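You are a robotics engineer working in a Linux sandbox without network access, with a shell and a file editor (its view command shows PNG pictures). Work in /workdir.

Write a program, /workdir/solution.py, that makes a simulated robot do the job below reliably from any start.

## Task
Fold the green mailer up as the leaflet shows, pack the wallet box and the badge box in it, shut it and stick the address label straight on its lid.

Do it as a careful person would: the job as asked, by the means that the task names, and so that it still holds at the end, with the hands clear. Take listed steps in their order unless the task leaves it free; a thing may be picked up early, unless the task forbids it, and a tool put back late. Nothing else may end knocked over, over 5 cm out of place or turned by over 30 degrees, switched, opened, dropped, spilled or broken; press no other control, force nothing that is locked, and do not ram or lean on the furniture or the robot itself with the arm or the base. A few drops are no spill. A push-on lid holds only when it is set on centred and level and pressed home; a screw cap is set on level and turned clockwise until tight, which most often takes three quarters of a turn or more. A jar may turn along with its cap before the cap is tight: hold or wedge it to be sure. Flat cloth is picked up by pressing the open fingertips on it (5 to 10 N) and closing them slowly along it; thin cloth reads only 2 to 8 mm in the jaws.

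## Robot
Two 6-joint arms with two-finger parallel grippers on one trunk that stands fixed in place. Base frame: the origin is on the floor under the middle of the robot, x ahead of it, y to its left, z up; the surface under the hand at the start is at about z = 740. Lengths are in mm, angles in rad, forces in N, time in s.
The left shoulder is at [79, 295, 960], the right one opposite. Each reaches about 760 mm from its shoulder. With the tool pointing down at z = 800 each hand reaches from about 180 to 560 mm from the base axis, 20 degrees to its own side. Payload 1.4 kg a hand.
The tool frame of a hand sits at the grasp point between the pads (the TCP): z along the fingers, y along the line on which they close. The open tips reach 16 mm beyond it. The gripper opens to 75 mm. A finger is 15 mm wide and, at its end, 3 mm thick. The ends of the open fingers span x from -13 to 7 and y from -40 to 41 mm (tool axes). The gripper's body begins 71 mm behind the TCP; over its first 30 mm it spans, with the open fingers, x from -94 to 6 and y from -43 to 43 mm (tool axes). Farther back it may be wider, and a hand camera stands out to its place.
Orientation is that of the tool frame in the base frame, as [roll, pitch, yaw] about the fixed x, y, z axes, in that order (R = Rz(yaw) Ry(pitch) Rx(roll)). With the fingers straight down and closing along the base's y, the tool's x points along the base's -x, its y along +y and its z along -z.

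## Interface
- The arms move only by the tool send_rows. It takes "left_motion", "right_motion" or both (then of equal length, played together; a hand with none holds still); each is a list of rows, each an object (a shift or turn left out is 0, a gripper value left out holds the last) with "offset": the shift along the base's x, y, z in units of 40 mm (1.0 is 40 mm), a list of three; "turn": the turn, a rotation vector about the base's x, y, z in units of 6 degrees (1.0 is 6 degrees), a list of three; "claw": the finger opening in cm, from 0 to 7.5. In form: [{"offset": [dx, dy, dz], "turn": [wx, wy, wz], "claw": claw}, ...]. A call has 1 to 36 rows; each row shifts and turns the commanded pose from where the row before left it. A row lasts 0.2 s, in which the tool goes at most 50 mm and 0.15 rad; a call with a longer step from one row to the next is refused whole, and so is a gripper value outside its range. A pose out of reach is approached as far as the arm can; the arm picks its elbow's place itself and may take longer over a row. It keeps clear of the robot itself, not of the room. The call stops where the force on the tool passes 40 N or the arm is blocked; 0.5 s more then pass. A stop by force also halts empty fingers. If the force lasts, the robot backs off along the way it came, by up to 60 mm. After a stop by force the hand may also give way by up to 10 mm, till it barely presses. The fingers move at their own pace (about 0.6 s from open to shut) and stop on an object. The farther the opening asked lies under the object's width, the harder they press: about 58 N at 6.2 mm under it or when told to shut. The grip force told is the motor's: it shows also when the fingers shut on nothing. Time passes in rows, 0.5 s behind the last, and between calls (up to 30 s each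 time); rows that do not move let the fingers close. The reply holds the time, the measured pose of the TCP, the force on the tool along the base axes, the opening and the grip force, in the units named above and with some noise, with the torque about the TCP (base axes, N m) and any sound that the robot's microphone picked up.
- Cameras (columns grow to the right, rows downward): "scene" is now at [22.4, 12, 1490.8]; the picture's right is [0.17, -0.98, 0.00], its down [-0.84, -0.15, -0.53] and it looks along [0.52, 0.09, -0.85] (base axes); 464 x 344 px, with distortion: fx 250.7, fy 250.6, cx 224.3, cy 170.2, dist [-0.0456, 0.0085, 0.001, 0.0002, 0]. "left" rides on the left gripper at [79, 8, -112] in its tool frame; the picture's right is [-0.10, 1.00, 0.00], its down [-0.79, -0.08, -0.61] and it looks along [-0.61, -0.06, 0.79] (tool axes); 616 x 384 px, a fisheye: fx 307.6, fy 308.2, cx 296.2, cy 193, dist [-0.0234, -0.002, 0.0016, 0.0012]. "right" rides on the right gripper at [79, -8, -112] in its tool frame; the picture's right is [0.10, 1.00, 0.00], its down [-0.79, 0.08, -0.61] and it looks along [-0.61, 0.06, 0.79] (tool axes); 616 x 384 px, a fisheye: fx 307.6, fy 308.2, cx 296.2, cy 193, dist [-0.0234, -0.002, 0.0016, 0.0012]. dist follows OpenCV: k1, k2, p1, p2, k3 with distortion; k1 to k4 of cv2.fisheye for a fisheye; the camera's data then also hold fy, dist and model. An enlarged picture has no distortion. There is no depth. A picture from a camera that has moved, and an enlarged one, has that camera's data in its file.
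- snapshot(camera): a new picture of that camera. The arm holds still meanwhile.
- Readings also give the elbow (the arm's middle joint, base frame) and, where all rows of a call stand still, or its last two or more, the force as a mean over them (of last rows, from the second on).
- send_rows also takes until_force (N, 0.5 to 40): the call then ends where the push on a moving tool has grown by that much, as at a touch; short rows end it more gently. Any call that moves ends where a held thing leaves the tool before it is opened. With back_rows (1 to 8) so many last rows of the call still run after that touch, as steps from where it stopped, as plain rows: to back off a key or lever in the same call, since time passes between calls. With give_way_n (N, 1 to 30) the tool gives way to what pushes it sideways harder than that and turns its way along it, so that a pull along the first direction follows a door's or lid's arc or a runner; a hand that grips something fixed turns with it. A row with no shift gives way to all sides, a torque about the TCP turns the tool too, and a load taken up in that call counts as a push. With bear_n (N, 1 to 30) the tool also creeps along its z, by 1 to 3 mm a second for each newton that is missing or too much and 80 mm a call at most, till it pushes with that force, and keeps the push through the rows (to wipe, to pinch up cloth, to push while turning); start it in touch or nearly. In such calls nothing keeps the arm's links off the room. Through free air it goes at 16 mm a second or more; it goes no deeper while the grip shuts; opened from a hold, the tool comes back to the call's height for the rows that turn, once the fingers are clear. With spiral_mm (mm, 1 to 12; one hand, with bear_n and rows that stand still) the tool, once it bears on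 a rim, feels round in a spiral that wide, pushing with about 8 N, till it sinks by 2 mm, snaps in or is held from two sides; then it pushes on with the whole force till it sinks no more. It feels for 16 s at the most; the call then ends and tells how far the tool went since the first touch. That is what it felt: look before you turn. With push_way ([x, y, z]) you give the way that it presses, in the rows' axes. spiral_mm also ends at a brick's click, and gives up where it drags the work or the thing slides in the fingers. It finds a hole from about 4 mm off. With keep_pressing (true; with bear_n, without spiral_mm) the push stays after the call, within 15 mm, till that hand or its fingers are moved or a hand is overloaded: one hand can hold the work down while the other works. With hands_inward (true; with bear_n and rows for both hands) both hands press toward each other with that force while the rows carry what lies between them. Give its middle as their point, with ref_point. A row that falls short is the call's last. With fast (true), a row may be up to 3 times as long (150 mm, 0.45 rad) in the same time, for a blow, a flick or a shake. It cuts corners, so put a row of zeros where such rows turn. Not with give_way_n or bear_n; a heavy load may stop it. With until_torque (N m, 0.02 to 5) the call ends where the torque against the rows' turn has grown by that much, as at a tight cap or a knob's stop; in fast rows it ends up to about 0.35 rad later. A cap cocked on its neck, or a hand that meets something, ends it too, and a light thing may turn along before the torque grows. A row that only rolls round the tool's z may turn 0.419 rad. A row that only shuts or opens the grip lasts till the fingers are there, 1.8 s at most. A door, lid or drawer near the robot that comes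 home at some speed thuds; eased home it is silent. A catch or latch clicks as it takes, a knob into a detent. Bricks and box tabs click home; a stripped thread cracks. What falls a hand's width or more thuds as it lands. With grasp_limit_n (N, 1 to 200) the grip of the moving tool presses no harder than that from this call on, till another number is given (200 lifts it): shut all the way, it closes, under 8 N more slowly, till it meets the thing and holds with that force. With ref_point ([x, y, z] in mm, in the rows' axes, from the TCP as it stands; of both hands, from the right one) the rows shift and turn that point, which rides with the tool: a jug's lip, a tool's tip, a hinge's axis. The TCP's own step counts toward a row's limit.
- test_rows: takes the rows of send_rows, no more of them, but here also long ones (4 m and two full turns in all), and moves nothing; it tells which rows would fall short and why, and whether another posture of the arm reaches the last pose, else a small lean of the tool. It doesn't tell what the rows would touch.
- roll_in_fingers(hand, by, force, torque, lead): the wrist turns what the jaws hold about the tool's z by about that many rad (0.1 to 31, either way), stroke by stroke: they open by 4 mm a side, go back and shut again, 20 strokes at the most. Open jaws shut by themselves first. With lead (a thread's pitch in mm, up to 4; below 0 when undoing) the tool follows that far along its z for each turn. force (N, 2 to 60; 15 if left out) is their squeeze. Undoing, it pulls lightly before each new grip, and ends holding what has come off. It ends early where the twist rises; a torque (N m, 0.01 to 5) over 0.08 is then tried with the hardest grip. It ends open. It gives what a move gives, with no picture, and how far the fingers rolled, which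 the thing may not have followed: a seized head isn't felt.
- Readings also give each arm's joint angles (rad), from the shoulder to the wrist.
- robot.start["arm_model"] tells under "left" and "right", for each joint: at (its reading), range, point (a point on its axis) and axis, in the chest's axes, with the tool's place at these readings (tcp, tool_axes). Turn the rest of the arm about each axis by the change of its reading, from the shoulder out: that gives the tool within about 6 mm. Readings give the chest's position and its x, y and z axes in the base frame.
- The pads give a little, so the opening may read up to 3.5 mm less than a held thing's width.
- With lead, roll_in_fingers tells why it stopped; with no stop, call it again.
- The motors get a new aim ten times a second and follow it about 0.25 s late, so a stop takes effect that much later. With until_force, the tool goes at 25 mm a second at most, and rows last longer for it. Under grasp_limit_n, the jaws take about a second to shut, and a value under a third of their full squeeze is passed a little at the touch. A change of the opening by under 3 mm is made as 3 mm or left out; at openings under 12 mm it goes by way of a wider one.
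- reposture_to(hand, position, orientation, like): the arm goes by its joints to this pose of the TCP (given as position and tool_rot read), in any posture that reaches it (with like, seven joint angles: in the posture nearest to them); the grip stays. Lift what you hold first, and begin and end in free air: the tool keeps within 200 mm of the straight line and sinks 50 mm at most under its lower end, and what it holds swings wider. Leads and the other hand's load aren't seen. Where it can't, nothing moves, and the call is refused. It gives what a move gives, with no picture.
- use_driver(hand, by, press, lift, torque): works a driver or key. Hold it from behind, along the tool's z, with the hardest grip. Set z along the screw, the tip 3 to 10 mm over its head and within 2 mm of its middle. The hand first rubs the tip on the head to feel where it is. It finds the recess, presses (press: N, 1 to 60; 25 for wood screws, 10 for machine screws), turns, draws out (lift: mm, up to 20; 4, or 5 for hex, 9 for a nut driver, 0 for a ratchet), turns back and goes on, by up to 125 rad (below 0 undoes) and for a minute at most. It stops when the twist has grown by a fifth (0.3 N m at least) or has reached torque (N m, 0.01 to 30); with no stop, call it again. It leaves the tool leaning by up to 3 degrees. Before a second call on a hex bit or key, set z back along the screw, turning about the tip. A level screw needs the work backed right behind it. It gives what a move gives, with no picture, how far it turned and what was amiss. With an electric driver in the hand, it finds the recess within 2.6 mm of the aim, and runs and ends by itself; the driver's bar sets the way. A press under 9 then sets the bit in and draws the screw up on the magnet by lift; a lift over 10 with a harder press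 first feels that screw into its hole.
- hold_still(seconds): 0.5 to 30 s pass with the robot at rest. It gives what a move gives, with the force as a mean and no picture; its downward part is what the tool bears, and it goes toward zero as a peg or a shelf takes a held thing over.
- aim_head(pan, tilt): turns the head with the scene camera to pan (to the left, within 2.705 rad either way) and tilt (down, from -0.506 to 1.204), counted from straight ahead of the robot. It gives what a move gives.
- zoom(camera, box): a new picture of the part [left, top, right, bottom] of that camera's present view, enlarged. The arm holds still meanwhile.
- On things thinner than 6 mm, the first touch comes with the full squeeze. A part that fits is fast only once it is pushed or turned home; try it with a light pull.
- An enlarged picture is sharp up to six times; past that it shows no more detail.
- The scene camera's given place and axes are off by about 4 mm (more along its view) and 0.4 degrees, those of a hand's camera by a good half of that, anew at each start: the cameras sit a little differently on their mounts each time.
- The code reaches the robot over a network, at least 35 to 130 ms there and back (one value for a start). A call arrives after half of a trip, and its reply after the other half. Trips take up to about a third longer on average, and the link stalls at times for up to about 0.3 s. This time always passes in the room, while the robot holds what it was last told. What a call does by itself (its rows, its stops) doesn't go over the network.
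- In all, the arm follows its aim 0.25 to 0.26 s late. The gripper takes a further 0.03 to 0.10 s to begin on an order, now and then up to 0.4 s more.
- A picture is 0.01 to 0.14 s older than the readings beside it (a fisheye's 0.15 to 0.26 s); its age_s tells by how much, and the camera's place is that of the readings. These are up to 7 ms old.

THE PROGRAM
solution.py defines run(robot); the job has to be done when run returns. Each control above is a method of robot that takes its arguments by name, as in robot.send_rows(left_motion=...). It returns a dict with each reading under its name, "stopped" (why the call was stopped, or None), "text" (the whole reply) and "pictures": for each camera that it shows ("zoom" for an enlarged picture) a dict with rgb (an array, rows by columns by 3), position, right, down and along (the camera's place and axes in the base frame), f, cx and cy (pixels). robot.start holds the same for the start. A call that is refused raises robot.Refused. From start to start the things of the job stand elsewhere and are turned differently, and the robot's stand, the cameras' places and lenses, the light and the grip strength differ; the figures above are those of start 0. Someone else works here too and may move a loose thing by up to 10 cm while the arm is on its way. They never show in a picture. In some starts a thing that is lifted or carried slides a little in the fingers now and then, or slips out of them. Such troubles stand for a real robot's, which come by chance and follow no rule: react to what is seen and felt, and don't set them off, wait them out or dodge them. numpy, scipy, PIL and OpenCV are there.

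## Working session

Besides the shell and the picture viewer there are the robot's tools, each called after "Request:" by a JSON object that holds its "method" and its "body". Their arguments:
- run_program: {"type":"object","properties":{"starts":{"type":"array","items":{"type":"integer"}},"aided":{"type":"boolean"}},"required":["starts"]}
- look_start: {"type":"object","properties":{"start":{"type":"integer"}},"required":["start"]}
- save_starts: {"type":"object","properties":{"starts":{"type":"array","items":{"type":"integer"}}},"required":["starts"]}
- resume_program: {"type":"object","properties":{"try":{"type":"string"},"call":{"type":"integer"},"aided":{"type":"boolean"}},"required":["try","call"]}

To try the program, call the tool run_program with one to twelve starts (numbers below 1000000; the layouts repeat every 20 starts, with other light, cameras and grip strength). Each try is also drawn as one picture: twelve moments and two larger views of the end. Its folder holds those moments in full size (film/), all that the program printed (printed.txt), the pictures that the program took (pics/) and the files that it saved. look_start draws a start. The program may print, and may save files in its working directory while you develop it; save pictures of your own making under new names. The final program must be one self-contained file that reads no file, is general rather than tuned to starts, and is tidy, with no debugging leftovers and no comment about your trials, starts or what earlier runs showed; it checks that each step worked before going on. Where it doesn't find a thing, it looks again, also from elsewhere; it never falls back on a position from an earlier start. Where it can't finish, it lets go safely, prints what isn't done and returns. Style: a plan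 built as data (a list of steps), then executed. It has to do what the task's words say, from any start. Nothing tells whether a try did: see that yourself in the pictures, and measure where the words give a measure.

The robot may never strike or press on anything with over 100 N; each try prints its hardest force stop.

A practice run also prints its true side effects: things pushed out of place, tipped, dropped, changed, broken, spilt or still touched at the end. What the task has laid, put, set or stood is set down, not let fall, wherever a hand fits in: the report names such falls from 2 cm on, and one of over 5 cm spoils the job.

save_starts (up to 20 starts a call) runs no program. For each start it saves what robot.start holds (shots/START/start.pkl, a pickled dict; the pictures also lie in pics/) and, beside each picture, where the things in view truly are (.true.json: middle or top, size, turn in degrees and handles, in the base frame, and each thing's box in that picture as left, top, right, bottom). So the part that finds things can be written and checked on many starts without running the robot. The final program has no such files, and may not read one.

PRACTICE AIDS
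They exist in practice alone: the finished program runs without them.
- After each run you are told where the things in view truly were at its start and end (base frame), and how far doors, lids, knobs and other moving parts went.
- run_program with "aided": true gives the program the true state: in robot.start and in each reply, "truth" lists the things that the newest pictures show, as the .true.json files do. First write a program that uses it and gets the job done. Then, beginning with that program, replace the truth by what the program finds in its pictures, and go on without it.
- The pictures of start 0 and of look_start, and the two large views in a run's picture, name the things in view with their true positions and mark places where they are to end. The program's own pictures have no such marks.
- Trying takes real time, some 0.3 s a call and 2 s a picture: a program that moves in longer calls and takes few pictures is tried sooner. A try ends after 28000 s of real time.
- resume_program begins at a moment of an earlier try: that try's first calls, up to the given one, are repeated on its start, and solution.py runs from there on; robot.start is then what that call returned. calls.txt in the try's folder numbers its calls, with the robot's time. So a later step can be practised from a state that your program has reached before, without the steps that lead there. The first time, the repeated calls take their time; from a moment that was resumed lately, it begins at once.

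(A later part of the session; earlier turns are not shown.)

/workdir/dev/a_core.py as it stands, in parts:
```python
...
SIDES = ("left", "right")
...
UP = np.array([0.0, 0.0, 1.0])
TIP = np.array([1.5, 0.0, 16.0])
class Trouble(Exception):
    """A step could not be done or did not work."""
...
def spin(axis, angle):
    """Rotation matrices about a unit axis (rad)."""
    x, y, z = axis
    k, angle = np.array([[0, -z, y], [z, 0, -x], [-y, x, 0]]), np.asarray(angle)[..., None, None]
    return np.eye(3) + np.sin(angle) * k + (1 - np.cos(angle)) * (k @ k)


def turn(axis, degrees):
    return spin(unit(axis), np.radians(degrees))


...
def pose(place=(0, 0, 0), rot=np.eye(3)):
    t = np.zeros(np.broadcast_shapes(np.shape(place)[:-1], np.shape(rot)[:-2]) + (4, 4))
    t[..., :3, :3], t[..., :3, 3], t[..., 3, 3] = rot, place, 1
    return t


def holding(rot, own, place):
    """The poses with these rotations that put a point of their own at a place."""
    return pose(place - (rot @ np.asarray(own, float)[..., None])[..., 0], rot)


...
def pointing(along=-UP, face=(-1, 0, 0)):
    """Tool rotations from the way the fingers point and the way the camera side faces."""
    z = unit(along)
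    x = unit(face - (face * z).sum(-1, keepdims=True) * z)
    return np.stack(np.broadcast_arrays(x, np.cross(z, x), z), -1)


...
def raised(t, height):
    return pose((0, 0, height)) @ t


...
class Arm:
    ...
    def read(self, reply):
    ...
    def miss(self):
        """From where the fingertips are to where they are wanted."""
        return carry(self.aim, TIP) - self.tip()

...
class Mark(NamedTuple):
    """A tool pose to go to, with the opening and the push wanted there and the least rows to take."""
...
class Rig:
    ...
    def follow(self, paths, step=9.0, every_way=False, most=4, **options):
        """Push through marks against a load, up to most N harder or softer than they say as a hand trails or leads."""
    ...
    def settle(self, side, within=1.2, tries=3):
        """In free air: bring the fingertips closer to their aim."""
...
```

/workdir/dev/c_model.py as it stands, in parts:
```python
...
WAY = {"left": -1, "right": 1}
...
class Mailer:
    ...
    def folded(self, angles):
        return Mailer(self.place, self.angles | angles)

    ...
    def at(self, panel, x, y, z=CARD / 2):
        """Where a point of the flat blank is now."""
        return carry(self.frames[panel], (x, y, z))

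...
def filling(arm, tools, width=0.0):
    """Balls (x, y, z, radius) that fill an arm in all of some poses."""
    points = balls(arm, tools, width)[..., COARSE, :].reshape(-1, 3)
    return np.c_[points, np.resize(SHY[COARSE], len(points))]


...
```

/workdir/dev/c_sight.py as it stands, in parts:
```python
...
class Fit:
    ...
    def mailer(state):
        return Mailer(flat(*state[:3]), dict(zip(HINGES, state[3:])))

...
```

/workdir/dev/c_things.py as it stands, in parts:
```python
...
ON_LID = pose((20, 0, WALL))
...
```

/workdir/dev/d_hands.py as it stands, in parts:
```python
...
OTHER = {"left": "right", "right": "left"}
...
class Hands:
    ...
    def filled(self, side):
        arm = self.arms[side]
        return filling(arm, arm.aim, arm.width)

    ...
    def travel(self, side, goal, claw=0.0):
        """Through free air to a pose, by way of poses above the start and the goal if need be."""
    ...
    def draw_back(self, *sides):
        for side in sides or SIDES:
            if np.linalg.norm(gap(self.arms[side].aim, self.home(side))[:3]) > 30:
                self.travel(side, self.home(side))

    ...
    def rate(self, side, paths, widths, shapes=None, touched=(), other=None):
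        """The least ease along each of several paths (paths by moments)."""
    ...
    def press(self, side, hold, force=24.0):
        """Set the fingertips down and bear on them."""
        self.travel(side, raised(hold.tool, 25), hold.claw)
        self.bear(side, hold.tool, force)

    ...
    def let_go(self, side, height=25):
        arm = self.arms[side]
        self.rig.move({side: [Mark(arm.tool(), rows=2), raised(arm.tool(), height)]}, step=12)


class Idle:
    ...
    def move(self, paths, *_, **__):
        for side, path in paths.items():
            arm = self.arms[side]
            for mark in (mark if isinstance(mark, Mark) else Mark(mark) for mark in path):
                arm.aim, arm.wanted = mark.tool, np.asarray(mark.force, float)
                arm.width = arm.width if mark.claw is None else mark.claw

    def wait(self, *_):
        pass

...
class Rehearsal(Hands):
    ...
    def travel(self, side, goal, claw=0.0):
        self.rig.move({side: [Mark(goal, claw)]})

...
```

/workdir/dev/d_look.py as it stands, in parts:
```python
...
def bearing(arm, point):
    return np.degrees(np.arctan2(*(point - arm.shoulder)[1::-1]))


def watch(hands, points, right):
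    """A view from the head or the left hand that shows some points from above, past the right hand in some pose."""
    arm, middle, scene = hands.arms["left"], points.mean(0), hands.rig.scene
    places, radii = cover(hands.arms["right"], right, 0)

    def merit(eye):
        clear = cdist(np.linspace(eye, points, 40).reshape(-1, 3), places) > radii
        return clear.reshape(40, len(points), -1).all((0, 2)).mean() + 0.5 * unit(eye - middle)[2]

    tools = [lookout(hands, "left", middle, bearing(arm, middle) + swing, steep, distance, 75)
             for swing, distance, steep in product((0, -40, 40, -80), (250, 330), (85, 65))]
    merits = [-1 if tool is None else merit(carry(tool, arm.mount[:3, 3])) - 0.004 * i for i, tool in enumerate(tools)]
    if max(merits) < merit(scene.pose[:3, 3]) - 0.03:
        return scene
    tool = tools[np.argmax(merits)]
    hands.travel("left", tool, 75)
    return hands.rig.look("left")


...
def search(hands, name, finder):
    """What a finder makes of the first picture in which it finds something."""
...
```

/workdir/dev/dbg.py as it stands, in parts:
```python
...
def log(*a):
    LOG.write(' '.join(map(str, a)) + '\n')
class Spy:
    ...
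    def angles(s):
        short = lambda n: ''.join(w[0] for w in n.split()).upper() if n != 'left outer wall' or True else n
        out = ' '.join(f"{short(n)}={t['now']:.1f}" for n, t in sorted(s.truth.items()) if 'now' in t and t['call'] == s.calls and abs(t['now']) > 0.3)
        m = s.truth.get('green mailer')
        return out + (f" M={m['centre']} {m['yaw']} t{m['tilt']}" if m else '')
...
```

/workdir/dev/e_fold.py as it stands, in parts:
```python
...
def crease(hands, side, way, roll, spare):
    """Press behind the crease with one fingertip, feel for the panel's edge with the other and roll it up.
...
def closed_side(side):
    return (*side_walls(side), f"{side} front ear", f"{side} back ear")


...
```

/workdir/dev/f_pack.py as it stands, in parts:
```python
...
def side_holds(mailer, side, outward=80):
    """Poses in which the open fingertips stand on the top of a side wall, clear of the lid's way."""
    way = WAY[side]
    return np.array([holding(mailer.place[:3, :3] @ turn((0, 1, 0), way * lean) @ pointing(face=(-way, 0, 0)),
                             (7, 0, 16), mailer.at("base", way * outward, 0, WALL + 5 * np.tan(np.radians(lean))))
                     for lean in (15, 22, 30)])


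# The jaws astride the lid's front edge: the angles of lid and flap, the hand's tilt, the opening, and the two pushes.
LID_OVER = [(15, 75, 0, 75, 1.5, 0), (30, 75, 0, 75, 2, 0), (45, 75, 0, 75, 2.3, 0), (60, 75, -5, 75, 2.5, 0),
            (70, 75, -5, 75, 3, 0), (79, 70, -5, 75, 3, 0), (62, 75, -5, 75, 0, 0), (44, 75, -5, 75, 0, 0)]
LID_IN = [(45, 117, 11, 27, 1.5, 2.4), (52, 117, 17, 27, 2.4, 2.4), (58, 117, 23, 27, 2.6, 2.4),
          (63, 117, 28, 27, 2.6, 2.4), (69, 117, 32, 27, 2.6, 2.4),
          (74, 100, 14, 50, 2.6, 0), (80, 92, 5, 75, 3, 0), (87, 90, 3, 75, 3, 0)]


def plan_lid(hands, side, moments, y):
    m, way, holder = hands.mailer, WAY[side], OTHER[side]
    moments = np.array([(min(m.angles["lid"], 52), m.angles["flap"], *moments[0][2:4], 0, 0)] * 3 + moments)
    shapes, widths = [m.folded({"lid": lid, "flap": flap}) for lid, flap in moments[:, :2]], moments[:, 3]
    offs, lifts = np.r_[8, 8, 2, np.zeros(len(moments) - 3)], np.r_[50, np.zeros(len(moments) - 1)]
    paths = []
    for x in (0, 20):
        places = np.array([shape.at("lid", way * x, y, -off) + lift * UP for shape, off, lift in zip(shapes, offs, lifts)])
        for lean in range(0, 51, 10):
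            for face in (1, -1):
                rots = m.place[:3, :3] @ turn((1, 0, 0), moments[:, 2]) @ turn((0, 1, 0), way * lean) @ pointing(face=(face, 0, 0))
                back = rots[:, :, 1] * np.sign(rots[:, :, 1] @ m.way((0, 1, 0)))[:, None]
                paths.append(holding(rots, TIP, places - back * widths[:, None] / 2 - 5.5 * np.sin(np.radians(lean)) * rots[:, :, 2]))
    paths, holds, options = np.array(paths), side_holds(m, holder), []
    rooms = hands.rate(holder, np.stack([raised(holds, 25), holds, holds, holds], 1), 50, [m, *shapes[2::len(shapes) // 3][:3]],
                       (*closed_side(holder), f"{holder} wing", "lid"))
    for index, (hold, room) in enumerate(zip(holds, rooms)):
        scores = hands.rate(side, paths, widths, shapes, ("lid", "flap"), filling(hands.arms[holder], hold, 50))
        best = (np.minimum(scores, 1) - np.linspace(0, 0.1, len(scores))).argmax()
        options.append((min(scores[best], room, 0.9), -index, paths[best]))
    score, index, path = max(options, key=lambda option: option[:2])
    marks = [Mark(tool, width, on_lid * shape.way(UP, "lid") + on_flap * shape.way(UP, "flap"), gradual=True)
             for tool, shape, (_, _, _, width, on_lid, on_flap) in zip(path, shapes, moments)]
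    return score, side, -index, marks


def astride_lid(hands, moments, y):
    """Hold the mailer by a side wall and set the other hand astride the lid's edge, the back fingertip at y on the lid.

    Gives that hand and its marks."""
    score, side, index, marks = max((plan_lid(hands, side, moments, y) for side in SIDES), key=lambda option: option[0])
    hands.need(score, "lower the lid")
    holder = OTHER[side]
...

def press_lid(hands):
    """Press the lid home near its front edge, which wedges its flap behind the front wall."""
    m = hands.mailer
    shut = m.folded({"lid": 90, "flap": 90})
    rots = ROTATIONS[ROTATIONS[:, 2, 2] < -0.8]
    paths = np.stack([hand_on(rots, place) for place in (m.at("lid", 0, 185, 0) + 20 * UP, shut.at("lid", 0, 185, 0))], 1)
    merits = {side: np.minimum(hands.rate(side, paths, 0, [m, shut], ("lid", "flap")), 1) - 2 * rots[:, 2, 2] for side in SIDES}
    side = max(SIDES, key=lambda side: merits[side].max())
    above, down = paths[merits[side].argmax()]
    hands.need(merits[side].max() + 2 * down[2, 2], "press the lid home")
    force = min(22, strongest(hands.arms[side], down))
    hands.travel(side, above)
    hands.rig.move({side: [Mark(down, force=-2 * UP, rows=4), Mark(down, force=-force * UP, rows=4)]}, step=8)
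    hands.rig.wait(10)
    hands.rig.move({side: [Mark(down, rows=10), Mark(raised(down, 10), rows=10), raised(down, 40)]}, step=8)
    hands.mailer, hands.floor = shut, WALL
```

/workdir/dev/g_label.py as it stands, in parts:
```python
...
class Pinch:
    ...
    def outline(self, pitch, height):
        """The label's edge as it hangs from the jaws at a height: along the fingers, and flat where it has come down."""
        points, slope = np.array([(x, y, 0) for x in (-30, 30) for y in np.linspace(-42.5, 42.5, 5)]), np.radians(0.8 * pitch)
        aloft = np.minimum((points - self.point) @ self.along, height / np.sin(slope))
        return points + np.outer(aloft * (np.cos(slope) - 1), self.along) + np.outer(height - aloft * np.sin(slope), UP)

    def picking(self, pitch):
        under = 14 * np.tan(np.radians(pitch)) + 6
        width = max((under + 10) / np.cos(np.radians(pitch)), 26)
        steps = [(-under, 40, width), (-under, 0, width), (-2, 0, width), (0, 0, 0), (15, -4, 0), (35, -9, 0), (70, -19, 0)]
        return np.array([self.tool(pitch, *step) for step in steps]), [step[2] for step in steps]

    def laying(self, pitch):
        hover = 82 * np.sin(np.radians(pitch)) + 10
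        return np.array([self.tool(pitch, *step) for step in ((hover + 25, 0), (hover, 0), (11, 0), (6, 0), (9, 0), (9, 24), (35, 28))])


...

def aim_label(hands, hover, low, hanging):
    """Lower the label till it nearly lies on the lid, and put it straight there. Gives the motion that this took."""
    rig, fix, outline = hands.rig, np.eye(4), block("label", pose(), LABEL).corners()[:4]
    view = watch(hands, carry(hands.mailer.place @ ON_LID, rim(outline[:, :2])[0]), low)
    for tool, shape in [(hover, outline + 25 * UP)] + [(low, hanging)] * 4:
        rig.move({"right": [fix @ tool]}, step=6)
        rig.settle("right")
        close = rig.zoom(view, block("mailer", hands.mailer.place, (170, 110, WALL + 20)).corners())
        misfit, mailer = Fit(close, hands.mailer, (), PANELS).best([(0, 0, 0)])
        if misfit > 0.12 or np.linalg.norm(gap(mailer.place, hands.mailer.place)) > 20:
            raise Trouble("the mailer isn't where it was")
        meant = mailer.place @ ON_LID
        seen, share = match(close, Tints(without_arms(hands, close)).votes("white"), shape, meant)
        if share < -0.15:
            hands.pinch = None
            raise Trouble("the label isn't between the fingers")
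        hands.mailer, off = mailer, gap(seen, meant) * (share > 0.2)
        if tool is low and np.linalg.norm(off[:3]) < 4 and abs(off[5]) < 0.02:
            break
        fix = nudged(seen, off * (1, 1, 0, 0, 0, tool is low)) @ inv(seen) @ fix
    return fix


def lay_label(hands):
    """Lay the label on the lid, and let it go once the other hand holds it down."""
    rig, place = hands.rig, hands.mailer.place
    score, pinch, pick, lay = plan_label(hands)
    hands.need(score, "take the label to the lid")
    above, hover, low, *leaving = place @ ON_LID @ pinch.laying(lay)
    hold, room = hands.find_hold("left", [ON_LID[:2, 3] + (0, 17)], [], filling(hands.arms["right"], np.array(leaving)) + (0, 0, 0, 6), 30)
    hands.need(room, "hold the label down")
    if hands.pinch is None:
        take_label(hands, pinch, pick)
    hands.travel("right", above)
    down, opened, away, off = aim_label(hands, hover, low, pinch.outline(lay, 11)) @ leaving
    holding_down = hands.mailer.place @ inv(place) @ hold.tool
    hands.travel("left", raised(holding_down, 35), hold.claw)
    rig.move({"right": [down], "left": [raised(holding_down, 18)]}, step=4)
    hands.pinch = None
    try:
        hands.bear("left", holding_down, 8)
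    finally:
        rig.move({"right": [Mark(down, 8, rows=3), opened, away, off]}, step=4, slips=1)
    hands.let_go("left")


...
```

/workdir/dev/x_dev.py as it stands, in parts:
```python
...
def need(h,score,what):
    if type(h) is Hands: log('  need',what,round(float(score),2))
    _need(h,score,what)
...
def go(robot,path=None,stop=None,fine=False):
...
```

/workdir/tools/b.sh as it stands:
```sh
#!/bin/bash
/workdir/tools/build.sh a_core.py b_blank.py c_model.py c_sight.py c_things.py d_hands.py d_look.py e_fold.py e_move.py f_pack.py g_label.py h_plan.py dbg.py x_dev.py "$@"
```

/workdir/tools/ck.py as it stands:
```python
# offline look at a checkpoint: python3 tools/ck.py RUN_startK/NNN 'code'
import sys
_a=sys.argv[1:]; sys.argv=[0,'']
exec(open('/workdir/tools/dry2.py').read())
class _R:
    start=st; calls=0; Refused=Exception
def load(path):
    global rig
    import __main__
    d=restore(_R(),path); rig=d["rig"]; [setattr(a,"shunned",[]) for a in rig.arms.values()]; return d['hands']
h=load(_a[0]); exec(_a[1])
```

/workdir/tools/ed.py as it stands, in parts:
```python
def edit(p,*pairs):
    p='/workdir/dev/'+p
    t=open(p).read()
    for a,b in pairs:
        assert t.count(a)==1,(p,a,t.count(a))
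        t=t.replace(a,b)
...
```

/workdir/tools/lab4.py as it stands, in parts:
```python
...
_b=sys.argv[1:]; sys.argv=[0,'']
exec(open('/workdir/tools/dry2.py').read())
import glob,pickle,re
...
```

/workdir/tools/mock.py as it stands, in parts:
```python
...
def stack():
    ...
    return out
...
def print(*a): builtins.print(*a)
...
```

```bash
cd /workdir; cat > tools/lab5.py <<'EOF'
import sys,glob,re,numpy as np
for run in sys.argv[1:]:
  for d in sorted(glob.glob(f'/workdir/runs/{run}_start*')):
    t=open(d+'/log.txt').read(); A=re.findall(r'  AIM (\d+) (\w+) .*?seen \[(.*?)\] (\S+) true \[(.*?)\] (\S+) (\d+) \d+ M .*?\] \S+ \[(.*?)\] (\S+)',t); I=re.findall(r'IN address label \[(.*?)\] (\S+)',t)
    if not A or not I: continue
    t=t[t.rindex('lay the label'):]
    m=re.search(r'aim_l r (\S+) m(\S+)',t); p=np.array(eval(m[1]))+eval(m[2]); lays=re.findall(r'lay_l r (\S+) m(\S+)',t); e=np.array(eval(lays[-1][0]))+eval(lays[-1][1])-np.array(eval(lays[0][0]))-eval(lays[0][1])
    s=np.degrees(np.arctan2(e[0],-e[1]))-(float(A[-1][3])-float(A[1][3])) ; pitch=np.degrees(np.arcsin((p[2]-71)/82)); a=A[-1]
    print(d[-3:],p,f'slant {s:.0f} pitch {pitch:.0f} seen',a[3],'true',a[5],'t',a[6],a[4].split(),'FINAL',I[-1][1],I[-1][0].split(),'d',float(I[-1][1])-float(a[5]))
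EOF
python3 tools/lab5.py 111 112 113
```

```text
500 [ 24 -29 109] slant 60 pitch 28 seen -0.6 true -1.0 t 23 ['9.9', '-1.4', '74.'] FINAL -2.0 ['11.8', '-6.3', '60.'] d -1.0
501 [ 24 -29 109] slant 58 pitch 28 seen 0.0 true 0.0 t 22 ['5.6', '-2.4', '72.'] FINAL -2.0 ['7.6', '-2.8', '60.'] d -2.0
511 [  8 -28 110] slant -18 pitch 28 seen -0.6 true -4.0 t 7 ['10.9', '-2.4', '70.'] FINAL -5.0 ['9.8', '-4.5', '60.'] d -1.0
513 [ 26 -28 109] slant 73 pitch 28 seen -0.3 true -1.0 t 8 ['9.7', '-2.7', '69.'] FINAL -2.0 ['10.6', '-3.1', '60.'] d -1.0
514 [ 19 -28 110] slant 30 pitch 28 seen -0.3 true 2.0 t 17 ['9.9', '-1.4', '75.'] FINAL -1.0 ['11.4', '-3.9', '60.'] d -3.0
516 [ 26 -29 110] slant 74 pitch 28 seen 0.3 true 1.0 t 7 ['11.9', '-1.5', '68.'] FINAL 0.0 ['11.2', '0.6', '60.'] d -1.0
518 [ 25 -29 110] slant 76 pitch 28 seen 0.6 true 0.0 t 10 ['10.9', '-1.3', '70.'] FINAL -1.0 ['11.1', '0.8', '60.'] d -1.0
602 [ 20 -29 109] slant -3 pitch 28 seen 2.5 true -4.0 t 10 ['20.2', '0.5', '71.'] FINAL -4.0 ['20.1', '-1.2', '61.'] d 0.0
605 [ 34 -29 110] slant 71 pitch 28 seen 2.5 true 1.0 t 4 ['17.', '0.7', '71.'] FINAL 0.0 ['18.1', '0.8', '60.'] d -1.0
606 [ 17 -29  99] slant -19 pitch 20 seen 1.6 true 1.0 t 13 ['21.3', '-1.8', '73.'] FINAL 0.0 ['22.3', '-3.5', '60.'] d -1.0
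607 [ 32 -28 110] slant 59 pitch 28 seen -0.3 true 0.0 t 23 ['18.', '-2.7', '73.'] FINAL -3.0 ['18.5', '-3.3', '60.'] d -3.0
608 [ 32 -28 109] slant 60 pitch 28 seen 0.3 true 0.0 t 23 ['18.4', '-0.5', '71.'] FINAL -3.0 ['18.9', '-1.8', '60.'] d -3.0
611 [ 13 -28 109] slant -35 pitch 28 seen -0.3 true 3.0 t 13 ['23.9', '-4.4', '71.'] FINAL 7.0 ['20.7', '-6.2', '60.'] d 4.0
700 [ 33 -28 109] slant 60 pitch 28 seen 0.3 true 1.0 t 23 ['19.2', '-1.4', '74.'] FINAL -2.0 ['21.9', '-5.', '60.'] d -3.0
701 [ 30 -29 119] slant 47 pitch 36 seen 0.0 true 0.0 t 23 ['20.4', '0.5', '73.'] FINAL -5.0 ['20.2', '-0.5', '61.'] d -5.0
702 [ 24 -28 109] slant 16 pitch 28 seen 0.0 true 1.0 t 6 ['20.2', '-6.', '67.'] FINAL 2.0 ['19.1', '-7.1', '60.'] d 1.0
704 [ 29 -29 110] slant 45 pitch 28 seen 0.0 true 0.0 t 15 ['18.9', '1.5', '72.'] FINAL -2.0 ['19.6', '0.4', '60.'] d -2.0
709 [ 30 -28 119] slant 44 pitch 36 seen 1.0 true 1.0 t 21 ['16.5', '-4.1', '73.'] FINAL -5.0 ['20.5', '-6.9', '61.'] d -6.0
710 [ 27 -29 119] slant 33 pitch 36 seen 0.3 true -1.0 t 16 ['20.2', '-1.6', '72.'] FINAL -6.0 ['22.6', '-3.3', '61.'] d -5.0
711 [ 30 -29 109] slant 44 pitch 28 seen 0.0 true 0.0 t 19 ['20.1', '-0.1', '72.'] FINAL -3.0 ['19.5', '-3.1', '60.'] d -3.0
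712 [ 27 -28 109] slant 29 pitch 28 seen 1.0 true 1.0 t 13 ['16.8', '-3.5', '70.'] FINAL -4.0 ['18.7', '-4.', '60.'] d -5.0
```

```bash
cd /workdir; sed -n 1,41p dev/d_look.py; grep -n "ON_LID" dev/[a-d]_*.py; sed -n 1,107p dev/d_hands.py
```

```text
# ---------------------------------------------------------------- looking

def cover(arm, tool, width):
    """The places and radii of balls that hide at least what an arm does."""
    points = balls(arm, tool, width)
    return np.vstack([points, points[-7:-2] + 45 * UP]), np.r_[RADII, RADII[-7:-2]] * 1.15 + 4


def without_arms(hands, view):
    """A view with the arms marked as hiding what lies behind them, and with the trunk before the table left out."""
    if hands.near is not None:
        for x, y in product((0, 60, 120), range(-600, 600, 60)):
            tile = block("tile", flat(hands.near - 32 - x, y, 0), (60, 60, 0)).corners()
            if carry(inv(view.pose), tile)[:, 2].min() > 10:
                hide(view, tile)
    for arm in hands.arms.values():
        hide(view, *cover(arm, arm.tool(), arm.width))
    return view


def lookout(hands, side, target, heading, steep, distance, width=0.0):
    """A pose in which a hand's camera looks at a target along about a heading and downward by so many degrees."""
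    arm, tools = hands.arms[side], []
    toward = unit((arm.shoulder - target) * (1, 1, 0))
    for shift, extra in sorted(product(range(0, 161, 40), (0, 10, 25, -12, -24)), key=lambda by: by[0] + 5 * abs(by[1])):
        rot = turn(UP, heading) @ turn((0, 1, 0), steep + extra + 24 - 90) @ pointing()
        sight = turn(UP, heading) @ turn((0, 1, 0), steep + extra) @ (distance, 0, 0)
        tool = holding(rot, arm.mount[:3, 3], target + shift * toward - sight)
        tools.append(raised(tool, max(0, TABLE + 60 - carry(tool, TIP)[2])))
    scores = ease(arm, np.array(tools), width, [], other=hands.filled(OTHER[side]))
    for solid in hands.solids():
        scores = np.minimum(scores, (solid.distance(balls(arm, np.array(tools), width)) - RADII).min(1) / 40)
    return tools[(scores > 0.7).argmax()] if scores.max() > 0.7 else None


def bearing(arm, point):
    return np.degrees(np.arctan2(*(point - arm.shoulder)[1::-1]))


dev/c_things.py:8:ON_LID = pose((20, 0, WALL))
dev/d_look.py:212:        place = close_look(hands, hands.rig.scene, block("label", hands.mailer.place @ ON_LID, LABEL), "white", 25)


# ---------------------------------------------------------------- the hands at work

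ROTATIONS = all_rotations()
OTHER = {"left": "right", "right": "left"}
ENOUGH = 0.05


class Stage(NamedTuple):
    """A moment of a push: where the fingertips are, the way they push, and the mailer's shape then."""
    tip: np.ndarray
    way: np.ndarray
    mailer: Mailer
    touched: tuple = ()
    fit: object = None


class Hands:
    """Finds poses and ways for the hands that keep clear of what is on the table."""

    def __init__(self, rig, mailer=None):
        self.rig, self.arms, self.mailer, self.things = rig, rig.arms, mailer, {}
        self.floor, self.room, self.latched = CARD, AMPLE, set()
        self.near = self.left = self.label = self.pinch = None

    def need(self, room, what):
        self.room = min(self.room, room)
        if room < ENOUGH:
            raise Trouble(f"there is no room to {what}")

    def solids(self, mailer=None):
        mailer, things = mailer or self.mailer, list(self.things.values())
        if mailer is None:
            return things
        return mailer.solids() + [block("base", mailer.place @ pose((0, 12, 0)), (85, 52, self.floor))] * (self.floor > CARD) + things

    def filled(self, side):
        arm = self.arms[side]
        return filling(arm, arm.aim, arm.width)

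    def home(self, side):
        return hand((265, 455 * self.arms[side].sign, 960))

    def travel(self, side, goal, claw=0.0):
        """Through free air to a pose, by way of poses above the start and the goal if need be."""
        arm = self.arms[side]
        stops = [arm.aim, goal, self.home(side)]
        for end in (arm.aim, goal):
            stops += [raised(end, h) for h in (40, 90, 160)] + [end @ pose((0, 0, -d)) for d in (40, 90)]
            stops += [pose(d) @ end for d in ((0, 80 * arm.sign, 30), (-60, 0, 50), (0, 130 * arm.sign, 120))]
        stops += [hand((x, y * arm.sign, z), (lean, -lean * arm.sign, -1), (-1, arm.sign, 0))
                  for x, y, z, lean in ((300, 220, 920, 0.2), (330, 120, 1000, 0.6), (430, 280, 920, 0.5))]
        q, room = arm.solve(np.array(stops))
        q = q[(room > 0.08) | (np.arange(len(q)) < 2)]
        solids, other = self.solids(), self.filled(OTHER[side])

        def toll(first, second, count):
            tools = arm.forward(np.linspace(q[first], q[second], count, axis=1))[0]
            scores = np.minimum(*[ease(arm, tools, width, solids, other=other) for width in (claw, arm.width)])
            if side == "right" and self.pinch:
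                label = carry(tools, inv(self.pinch.grip)[:3, 3])
                scores = np.min([scores] + [(solid.distance(label) - 45) / 15 for solid in (TOP, *ROBOT, *solids)], 0)
            scores = scores.clip(-2)
            lengths = np.linalg.norm(np.diff(carry(tools, TIP), axis=1), axis=-1).sum(1)
            lengths += 60 * np.abs(q[first] - q[second]).max(1)
            narrows = (scores[:, [0, -1]].min(1) - scores.min(1)) * (scores.min(1) < 1.3)
            return 40 + lengths * (1 + 30 * np.exp(-4 * scores).mean(1)) + 1500 * narrows

        costs, checked = np.zeros((len(q), len(q))), set()
        costs[np.triu_indices(len(q), 1)] = toll(*np.triu_indices(len(q), 1), 7)
        while True:
            before, route = dijkstra(costs, directed=False, indices=1, return_predecessors=True)[1], [0]
            while route[-1] != 1:
                route.append(before[route[-1]])
            fresh = {tuple(sorted(leg)) for leg in zip(route, route[1:])} - checked
            if not fresh:
                break
            checked |= fresh
            first, second = np.array(list(fresh)).T
            costs[first, second] = toll(first, second, 50)
        marks = []
        for a, b in zip(q[route], q[route[1:]]):
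            count = int(np.abs(b - a).max() / 0.085) + 2
            marks += [Mark(tool) for tool in arm.forward(np.linspace(a, b, count)[1:])[0]]
            marks.append(marks[-1])
        marks[len(marks) // 3] = marks[len(marks) // 3]._replace(claw=claw)
        arm.load = np.zeros(6)
        self.rig.move({side: marks}, step=45)
        arm.learn_friction()

    def draw_back(self, *sides):
        for side in sides or SIDES:
            if np.linalg.norm(gap(self.arms[side].aim, self.home(side))[:3]) > 30:
                self.travel(side, self.home(side))

    def clear(self, upset=False):
        """Let go of the mailer and take both hands out of the way. After an upset, any hand may still hold it."""
        for side in sorted(SIDES, key=lambda side: np.linalg.norm(self.arms[side].wanted)) * 3:
            arm = self.arms[side]
            try:
                if arm.tip()[2] < TABLE + 190 and (upset or np.linalg.norm(arm.wanted) > 0.5):
                    keeps = not upset or arm.width > 60 or (side == "right" and self.pinch)
                    loose = Mark(arm.tool(), None if keeps else min(arm.width + 22, 75), rows=3)
                    self.rig.move({side: [loose, arm.tool() @ pose((0, 0, -45))]}, step=12)
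                self.draw_back(side)
            except Trouble:
```

```bash
cd /workdir; cp -r dev dev_bak_ctx21; cat tools/ed.py; cat > /tmp/p.py <<'EOF'
import sys; sys.path.insert(0,'/workdir/tools')
from ed import edit
s=open('/workdir/dev/f_pack.py').read()
a=s.index("# The jaws astride the lid's front edge"); b=s.index("def press_lid")
new='''# The jaws astride the lid's front edge: the angles of lid and flap, the hand's tilt, the opening,
# the y of the back fingertip on the lid, and the pushes across the lid and along it toward its crease.
LID_OVER = [(lid, 75, tilt, 75, 180, push, 0) for lid, tilt, push in (
    (15, 0, 1.5), (30, 0, 2), (45, 0, 2.3), (60, -5, 2.5), (70, -5, 3), (79, -5, 3), (62, -5, 0), (44, -5, 0))]
FLAP_IN = [(75, -42, 49, 193, 0.2, 0), (80, -41, 49, 187, 0, 1), (92, -39, 46, 181, 0, 2), (104, -37, 42, 177, 0, 2.6),
           (116, -34, 36, 176, 0, 2.4), (126, -31, 30, 176, 0.3, 1.8)]
LID_IN = [(56, 126, 24, 30, 176, 1, 1.6), (62, 126, 29, 30, 176, 1.5, 1.4), (68, 126, 32, 30, 176, 1.8, 1.2),
          (74, 100, 12, 48, 178, 2.6, 0), (80, 92, 5, 75, 179, 3, 0), (87, 90, 3, 75, 179, 3, 0)]


def plan_lid(hands, side, moments):
    m, way, holder = hands.mailer, WAY[side], OTHER[side]
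    moments = np.array([(min(m.angles["lid"], 52), m.angles["flap"], *moments[0][2:5], 0, 0)] * 3 + moments)
    shapes, widths = [m.folded({"lid": lid, "flap": flap}) for lid, flap in moments[:, :2]], moments[:, 3]
    offs, lifts = np.r_[8, 8, 2, np.zeros(len(moments) - 3)], np.r_[50, np.zeros(len(moments) - 1)]
    paths = []
    for x in (0, 20):
        places = np.array([shape.at("lid", way * x, y, -off) + lift * UP
                           for shape, y, off, lift in zip(shapes, moments[:, 4], offs, lifts)])
        for lean in range(0, 51, 10):
            for face in (1, -1):
                rots = m.place[:3, :3] @ turn((1, 0, 0), moments[:, 2]) @ turn((0, 1, 0), way * lean) @ pointing(face=(face, 0, 0))
                back = rots[:, :, 1] * np.sign(rots[:, :, 1] @ m.way((0, 1, 0)))[:, None]
                paths.append(holding(rots, TIP, places - back * widths[:, None] / 2 - 5.5 * np.sin(np.radians(lean)) * rots[:, :, 2]))
    paths, holds, options = np.array(paths), side_holds(m, holder), []
    rooms = hands.rate(holder, np.stack([raised(holds, 25), holds, holds, holds], 1), 50, [m, *shapes[2::len(shapes) // 3][:3]],
                       (*closed_side(holder), f"{holder} wing", "lid"))
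    for index, (hold, room) in enumerate(zip(holds, rooms)):
        scores = hands.rate(side, paths, widths, shapes, ("lid", "flap"), filling(hands.arms[holder], hold, 50))
        best = (np.minimum(scores, 1) - np.linspace(0, 0.1, len(scores))).argmax()
        options.append((min(scores[best], room, 0.9), -index, paths[best]))
    score, index, path = max(options, key=lambda option: option[:2])
    marks = [Mark(tool, width, shape.way((0, -along, across), "lid"), gradual=True)
             for tool, shape, width, (across, along) in zip(path, shapes, widths, moments[:, 5:])]
    return score, side, -index, marks


def astride_lid(hands, moments):
    """Hold the mailer by a side wall and set the other hand astride the lid's edge. Gives that hand and its marks."""
    score, side, index, marks = max((plan_lid(hands, side, moments) for side in SIDES), key=lambda option: option[0])
    hands.need(score, "lower the lid")
    holder = OTHER[side]
    hands.draw_back(side)
    for outward in (78, 74, 71):
        hands.press(holder, Mark(side_holds(hands.mailer, holder, outward)[index], 50), 17)
        if hands.arms[holder].miss()[2] < 6:
            break
        hands.let_go(holder, 45)
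    hands.travel(side, *marks[0][:2])
    hands.rig.settle(side, 2.5, 2)
    hands.rig.move({side: marks[1:3]}, step=10)
    return side, marks[3:]


def bend_lid(hands):
    """Bend the lid down with its flap outside the front wall, so that it comes to rest with the flap just above that."""
    m = hands.mailer
    side, marks = astride_lid(hands, [moment for moment in LID_OVER if moment[0] > min(m.angles["lid"] + 5, 43)])
    hands.rig.move({side: marks[:-2]}, step=8)
    jammed = hands.arms[side].miss()[2] < -12
    hands.rig.wait(0.5 if jammed else 10)
    hands.rig.move({side: [*marks[-2:], raised(marks[-1].tool, 50)]}, step=10)
    if jammed:
        hands.mailer = m.folded({wing: m.angles[wing] - 4 for wing in ("left wing", "right wing")})
        raise Trouble("a wing stands on its side wall")
    hands.mailer = m.folded({"lid": 48, "left wing": 90, "right wing": 90})


def refold_flap(hands):
    """Fold a flap again that has opened under the lowered lid, by squeezing its free edge toward the lid."""
    m, rig = hands.mailer, hands.rig
    first = (min(m.angles["lid"], 52), m.angles["flap"], 14, 75, 187, 0, 0)
    side, marks = astride_lid(hands, [*np.linspace(first, (40, 118, 32, 44, 187, 0, 0), 5)])
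    for mark in marks:
        # Where the jaws lag, the hand keeps the back fingertip on the lid.
        back = mark.tool[:3, 1] * np.sign(mark.tool[:3, 1] @ m.way((0, 1, 0)))
        lag = max(hands.arms[side].width - mark.claw - 4, 0)
        rig.move({side: [Mark(pose(-back * lag / 2) @ mark.tool, mark.claw, rows=4)]}, slips=2, grasp_limit_n=14)
    rig.wait(10)
    rig.move({side: [marks[0]._replace(rows=6), raised(marks[0].tool, 50)]}, step=10, slips=2)
    hands.mailer = m.folded({"lid": 44, "flap": 72})


def tuck_lid(hands):
    """Push the flap in, pinch it to the lid and lower both, so that the flap passes inside the front wall.

    The front fingertip leads toward the lid's crease: jaws that closed on the blunt corner would slide off it."""
    m, rig = hands.mailer, hands.rig
    lid = np.clip(m.angles["lid"], 42, 52) + 2
    side, marks = astride_lid(hands, [(lid, flap, lid + tilt, *rest) for flap, tilt, *rest in FLAP_IN] + LID_IN)
    rig.follow({side: [mark._replace(rows=2) for mark in marks[:-3]]}, every_way=True, most=3, slips=2, grasp_limit_n=14)
    if hands.arms[side].miss()[2] < -9:
        raise Trouble("the lid doesn't come down")
    rig.move({side: [*marks[-3:], marks[-1]._replace(force=-14 * UP, rows=6)]}, step=6, slips=2)
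    rig.wait(10)
    hands.mailer = m.folded({"lid": 80, "flap": 95})


'''
open('/workdir/dev/f_pack.py','w').write(s[:a]+new+s[b:])
edit('g_label.py',
('''    def picking(self, pitch):''','''    def allowance(self, pitch):
        """Where to hold the label to have it end on its mark: pressed flat, it draws back and turns against the slant."""
        twist = np.radians(pitch) ** 2 * np.sin(np.radians(2 * self.slant)) / 4 * (abs(self.slant) > 20)
        return pose((0, 4, 0), spin(UP, twist))

    def picking(self, pitch):'''),
('def aim_label(hands, hover, low, hanging):','def aim_label(hands, hover, low, hanging, allowance):'),
('meant = mailer.place @ ON_LID\n','meant = mailer.place @ ON_LID @ allowance\n'),
('above, hover, low, *leaving = place @ ON_LID @ pinch.laying(lay)','above, hover, low, *leaving = place @ ON_LID @ pinch.allowance(lay) @ pinch.laying(lay)'),
('pinch.outline(lay, 11)) @ leaving','pinch.outline(lay, 11), pinch.allowance(lay)) @ leaving'))
edit('d_look.py',
('def lookout(hands, side, target, heading, steep, distance, width=0.0):','def lookout(hands, side, target, heading, steep, distance, width=0.0, other=None):'),
('[], other=hands.filled(OTHER[side]))\n    for solid','[], other=hands.filled(OTHER[side]) if other is None else other)\n    for solid'),
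('''    tools = [lookout(hands, "left", middle, bearing(arm, middle) + swing, steep, distance, 75)
''','''    other = np.vstack([hands.filled("right"), filling(hands.arms["right"], right) + (0, 0, 0, 10)])
    tools = [lookout(hands, "left", middle, bearing(arm, middle) + swing, steep, distance, 75, other)
'''))
EOF
python3 /tmp/p.py; grep -n "def filling" -A8 dev/c_model.py; grep -n "def way" -A5 dev/b_blank.py; grep -n "def ease" -A32 dev/c_model.py
```

```text
def edit(p,*pairs):
    p='/workdir/dev/'+p
    t=open(p).read()
    for a,b in pairs:
        assert t.count(a)==1,(p,a,t.count(a))
        t=t.replace(a,b)
    open(p,'w').write(t)
130:def filling(arm, tools, width=0.0):
131-    """Balls (x, y, z, radius) that fill an arm in all of some poses."""
132-    points = balls(arm, tools, width)[..., COARSE, :].reshape(-1, 3)
133-    return np.c_[points, np.resize(SHY[COARSE], len(points))]
134-
135-
136-def ease(arm, tools, width, solids, touched=(), tips=False, other=None):
137-    """How easily an arm takes tool poses: 1 where joints and gaps have the room wanted, below 0 where they lack it.
138-
136:def ease(arm, tools, width, solids, touched=(), tips=False, other=None):
137-    """How easily an arm takes tool poses: 1 where joints and gaps have the room wanted, below 0 where they lack it.
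138-
139-    The fingers may meet the solids named in touched, and with tips their ends may meet anything.
140-    other is the other arm's filling."""
141-    shape, tools = tools.shape[:-2], tools.reshape(-1, 4, 4)
142-    q, room = arm.solve(tools)
143-    score = np.min([np.minimum(room / 0.2, AMPLE)] + [0.2 + np.abs(q - bad).max(1) / 0.4 for bad in arm.shunned], 0)
144-    left = np.flatnonzero(score > -0.5)
145-    points = np.swapaxes(balls(arm, tools[left], width), 0, 1).astype(np.float32)
146-    wanted = WANTED if tips else np.maximum(WANTED, 10)
147-    for solid in [TOP, *ROBOT, *solids]:
148-        counted = wanted > 1.5
149-        counted[:FINGERS] &= solid.name not in touched
150-        counted[-2:] &= solid.name != "robot"
151-        gaps = solid.distance(points[counted]) - RADII[counted, None]
152-        found = ((gaps - 8) / 24 if solid.name == "robot" else gaps / wanted[counted, None]).min(0)
153-        score[left] = np.minimum(score[left], found)
154-        if tips and (found < -0.5).any():
155-            left, points = left[found > -0.5], points[:, found > -0.5]
156-    for ball in COARSE if other is not None and len(left) else ():
157-        low, high = points[ball].min(0), points[ball].max(0)
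158-        near = other[np.linalg.norm(other[:, :3] - other[:, :3].clip(low, high), axis=1) < other[:, 3] + SHY[ball] + 32]
159-        if len(near):
160-            apart = (cdist(near[:, :3], points[ball]) - near[:, 3:]).min(0)
161-            score[left] = np.minimum(score[left], (apart - SHY[ball] - 8) / 16)
162-    return score.reshape(shape)
163-
164-
165-def strongest(arm, tool):
166-    """The hardest downward push at a pose: the arm is aimed beyond it, neither too far nor into the robot."""
167-    q = arm.solve(tool)[0]
168-    _, points, axes = arm.chain(q)
```

```bash
cd /workdir; grep -n "def way" -A5 dev/[bc]_*.py; grep -n "def at" -A4 dev/[bc]_*.py; cat > dev/e45.py <<'EOF'
def run(robot): go(robot,'113_start705/537',stop='lay the label')
EOF
tools/b.sh e45.py; python3 - <<'EOF'
import numpy as np
rows=[(75,-42,49,193),(80,-41,49,187),(92,-39,46,181),(104,-37,42,177),(116,-34,36,176),(126,-31,30,176),(126,-32,30,176),(126,-36,30,176)]
for F,t,w,y in rows:
    # lid frame: u along lid beyond corner, d inward; hinge at the outer face (z=0)
    u=y-210.5+w*np.sin(np.radians(-t)); d=w*np.cos(np.radians(t))
    print(F,'b',round(np.hypot(u,d),1),'angle of tip',round(np.degrees(np.arctan2(d,u)),1))
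EOF
sed -n 1,60p dev/b_blank.py
```

```text
dev/c_model.py:83:    def way(self, direction, panel="base"):
dev/c_model.py-84-        return np.asarray(direction, float) @ self.frames[panel][:3, :3].T
dev/c_model.py-85-
dev/c_model.py-86-    def solids(self):
dev/c_model.py-87-        return [Solid(name, self.frames[name], outline, 0, CARD) for name, (_, outline, _, _) in PANELS.items()]
dev/c_model.py-88-
dev/c_model.py:79:    def at(self, panel, x, y, z=CARD / 2):
dev/c_model.py-80-        """Where a point of the flat blank is now."""
dev/c_model.py-81-        return carry(self.frames[panel], (x, y, z))
dev/c_model.py-82-
dev/c_model.py-83-    def way(self, direction, panel="base"):
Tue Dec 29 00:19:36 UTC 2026
75 b 39.5 angle of tip 67.2
80 b 38.0 angle of tip 76.8
92 b 35.8 angle of tip 90.9
104 b 34.5 angle of tip 103.8
116 b 33.1 angle of tip 115.7
126 b 32.0 angle of tip 126.5
126 b 31.5 angle of tip 126.2
126 b 29.6 angle of tip 124.8


# ---------------------------------------------------------------- the flat blank

# The mailer's frame lies on the table under the middle of its base: x to the right, y toward the lid.
HALF_OUTLINE = [(10.5, -110.3), (80.3, -110.3), (80.3, -108.5), (102.5, -107), (127.3, -92.7), (127.3, -58),
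                (124, -54.5), (124, -52.7), (143, -52.7), (143, -48.7), (206, -45.7), (206, 45.7), (143, 48.7),
                (143, 52.7), (124, 52.7), (124, 54.5), (127.3, 58), (127.3, 92.7), (102.5, 106.7), (80.3, 108.3),
                (80.3, 110.3), (72.5, 113), (85, 116), (97, 124), (110, 138), (121.7, 155), (121.7, 185.3),
                (72.5, 202.7), (72.5, 210), (67.5, 210), (67.5, 242), (66, 249.7), (61.6, 256.1), (55.2, 260.5),
                (47.5, 262)]
OUTLINE = np.array(HALF_OUTLINE + [(-x, y) for x, y in HALF_OUTLINE[::-1]] + [(-7.4, -102.9), (0, -99.8), (7.4, -102.9)])
CARD, WALL = 3.0, 61.0


def rim(outline, step=4.0, z=CARD):
    """Points along an anticlockwise outline, and the outward direction at each."""
    points, outward = [], []
    for a, b in zip(outline, np.roll(outline, -1, 0)):
        length = np.linalg.norm(b - a)
        if length > 6:
            for t in np.linspace(2, length - 2, int(length / step)) / length:
                points.append([*(a + t * (b - a)), z])
                outward.append([(b - a)[1] / length, (a - b)[0] / length, 0])
    return np.array(points), np.array(outward)


def card_and_table(view):
    """Soft masks of green card and of bare table."""
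    image = view.colours()
    green = np.nan_to_num(greenness(image), nan=0.03)
    masks = green > 0.05, (green < 0.015) & (np.nan_to_num(image.sum(-1)) > 150)
    return [cv2.GaussianBlur(m.astype(np.float32), (0, 0), 1.5) for m in masks]


def spot_blank(view):
    """The rough pose of the flat blank, by sliding and turning its shape over the green on the table."""
    cell = 4.0
    xs, ys = np.arange(-100, 1000, cell), np.arange(-750, 750, cell)
    green = greenness(view.from_above(pose((0, 0, TABLE)), xs, ys))
    votes = np.where(green > 0.05, 1.0, np.where(green < 0.0, -0.7, 0.0)).astype(np.float32)
    best = (0.0, None)
    for yaw in range(-180, 180, 3):
        shape = np.zeros((151, 151), np.uint8)
        corners = OUTLINE @ flat(0, 0, yaw)[:2, :2].T / cell + 75
        cv2.fillPoly(shape, [np.round(corners).astype(np.int32)], 1)
        stamp = shape - 0.7 * (cv2.dilate(shape, np.ones((7, 7))) - shape)
        _, score, _, (col, row) = cv2.minMaxLoc(cv2.matchTemplate(votes, stamp.astype(np.float32), cv2.TM_CCORR))
        if score / shape.sum() > best[0]:
            best = (score / shape.sum(), flat(xs[col + 75], ys[row + 75], yaw))
    return best[1] if best[0] > 0.55 else None


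def across(view, camera, points, outward):
    """Where rim points fall in a picture, and the outward direction across the rim there."""
    at = view.project(points, camera)
    along = view.project(points + np.cross((0, 0, 1), outward), camera) - at
    normal = np.column_stack([along[:, 1], -along[:, 0]]) / (np.linalg.norm(along, axis=1)[:, None] + 1e-9)
    return at, normal * np.sign(((view.project(points + outward, camera) - at) * normal).sum(1))[:, None]
```

```bash
cd /workdir; cat > dev/e45.py <<'EOF'
def run(robot): go(robot,'113_start705/537')
EOF
tools/b.sh e45.py
timeout 300 python3 tools/ck.py 113_start705/537 '
lid=47
for side in SIDES:
    r=plan_lid(h,side,[(lid, flap, lid + tilt, *rest) for flap, tilt, *rest in FLAP_IN] + LID_IN); print(side,r[0],[carry(inv(h.mailer.place),carry(m.tool,TIP)).round() for m in r[3]], [(h.mailer.place[:3,:3].T@m.force).round(1) for m in r[3]])
'
```

```text
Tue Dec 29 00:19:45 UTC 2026
left 0.32974378110987246 [array([ -2., -26., 174.]), array([ -2., -26., 124.]), array([ -2., -30., 119.]), array([ -2., -30., 120.]), array([ -2., -26., 115.]), array([ -2., -20., 110.]), array([ -2., -15., 107.]), array([ -2., -11., 106.]), array([ -2.,  -8., 106.]), array([ -2., -15.,  96.]), array([ -2., -18.,  89.]), array([ -2., -21.,  82.]), array([ -2., -35.,  80.]), array([ -2., -52.,  75.]), array([ -2., -53.,  68.])] [array([0., 0., 0.]), array([0., 0., 0.]), array([0., 0., 0.]), array([-0. , -0.1, -0.1]), array([-0. ,  0.7, -0.7]), array([-0. ,  1.4, -1.4]), array([-0. ,  1.9, -1.8]), array([-0. ,  1.7, -1.7]), array([ 0. ,  1.1, -1.5]), array([-0. ,  0.7, -1.7]), array([ 0. ,  0.5, -2. ]), array([ 0. ,  0.4, -2.1]), array([-0. , -0.8, -2.5]), array([-0. , -0.6, -2.9]), array([ 0. , -0.2, -3. ])]
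right 0.9 [array([ 23., -26., 174.]), array([ 23., -26., 124.]), array([ 23., -30., 119.]), array([ 23., -30., 120.]), array([ 23., -26., 115.]), array([ 23., -20., 110.]), array([ 23., -15., 107.]), array([ 23., -11., 106.]), array([ 23.,  -8., 106.]), array([ 23., -15.,  96.]), array([ 23., -18.,  89.]), array([ 23., -21.,  82.]), array([ 23., -35.,  80.]), array([ 23., -52.,  75.]), array([ 23., -53.,  68.])] [array([0., 0., 0.]), array([0., 0., 0.]), array([0., 0., 0.]), array([-0. , -0.1, -0.1]), array([-0. ,  0.7, -0.7]), array([-0. ,  1.4, -1.4]), array([-0. ,  1.9, -1.8]), array([-0. ,  1.7, -1.7]), array([ 0. ,  1.1, -1.5]), array([-0. ,  0.7, -1.7]), array([ 0. ,  0.5, -2. ]), array([ 0. ,  0.4, -2.1]), array([-0. , -0.8, -2.5]), array([-0. , -0.6, -2.9]), array([ 0. , -0.2, -3. ])]
```

Request:
{"method": "resume_program", "body": {"try": "113_start705", "call": 537, "aided": true}}

```text
start 705: the program ran to its end; ended at 2969 s after 331 calls; force stops 0; side effects: none; picture: runs/114_start705/film.png
truly, at the start (base frame, mm): green mailer middle [334.0, 62.0, 741.0], turned -57.0 degrees; wallet box middle [323.0, 293.0, 749.0], turned 141.0 degrees; green mailer inside top [338.0, 64.0, 743.0], turned -57.0 degrees; badge box middle [627.0, 306.0, 748.0], turned -71.0 degrees; address label middle [329.0, -351.0, 815.0], turned -79.0 degrees; green mailer left back ear middle [346.0, 191.0, 741.0], turned to 0.0 degrees (shut 90.0, open 0.0); green mailer left wall top middle [256.0, 185.0, 741.0], turned to -0.0 degrees (shut 90.0, open 0.0); green mailer left inner wall middle [239.0, 212.0, 741.0], turned to -0.0 degrees (shut 90.0, open 0.0); green mailer left outer wall middle [274.0, 158.0, 741.0], turned to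 -0.0 degrees (shut 90.0, open 0.0); green mailer right front ear middle [322.0, -67.0, 741.0], turned to -0.0 degrees (shut 90.0, open 0.0); green mailer left lid wing middle [420.0, 227.0, 741.0], turned to 0.0 degrees (shut 90.0, open 0.0); green mailer front wall middle [266.0, 19.0, 741.0], turned to 0.0 degrees (shut 90.0, open 0.0); green mailer back wall middle [403.0, 106.0, 741.0], turned to -0.0 degrees (shut 90.0, open 0.0); green mailer right outer wall middle [395.0, -33.0, 741.0], turned to -0.0 degrees (shut 90.0, open 0.0); green mailer right wall top middle [413.0, -61.0, 741.0], turned to -0.0 degrees (shut 90.0, open 0.0); green mailer left front ear middle [212.0, 106.0, 741.0], turned to -0.0 degrees (shut 90.0, open 0.0)
truly, at the end (base frame, mm): address label middle [488.0, 42.0, 800.0], turned -97.0 degrees; label feeder middle [374.0, -337.0, 777.0], turned -77.0 degrees; hanger bar middle [425.0, -746.0, 746.0], turned 180.0 degrees; green mailer left wall top middle [497.0, 144.0, 800.0], turned to 92.2 degrees (shut 90.0, open 0.0); green mailer left outer wall middle [498.0, 147.0, 771.0], turned to 89.5 degrees (shut 90.0, open 0.0); green mailer left inner wall middle [496.0, 140.0, 772.0], turned to 87.1 degrees (shut 90.0, open 0.0); green mailer left lid wing middle [497.0, 134.0, 777.0], turned to 94.8 degrees (shut 90.0, open 0.0)
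truly, parts that move: green mailer left back ear turns from 90 (shut) to 0 (open) degrees: 0 at the start, -6.6 to 129.7 on the way, 89.5 at the end; green mailer left wall top turns from 90 (shut) to 0 (open) degrees: -0 at the start, -0.4 to 95.7 on the way, 92.2 at the end; green mailer left inner wall turns from 90 (shut) to 0 (open) degrees: -0 at the start, -0.4 to 109.4 on the way, 87.1 at the end; green mailer left outer wall turns from 90 (shut) to 0 (open) degrees: -0 at the start, -0.3 to 92.4 on the way, 89.5 at the end; green mailer right front ear turns from 90 (shut) to 0 (open) degrees: -0 at the start, -0 to 146.9 on the way, 89.4 at the end; green mailer left lid wing turns from 90 (shut) to 0 (open) degrees: 0 at the start, -29.5 to 159 on the way, 94.8 at the end; green mailer front wall turns from 90 (shut) to 0 (open) degrees: 0 at the start, 0 to 133.8 on the way, 89.3 at the end; green mailer back wall turns from 90 (shut) to 0 (open) degrees: -0 at the start, -0 to 92.7 on the way, 91.2 at the end
Trying to lay the label on the lid: the label isn't between the fingers.
Trying to lay the label on the lid: the label isn't between the fingers.
Trying to lay the label on the lid: the label isn't between the fingers.
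DONE
```

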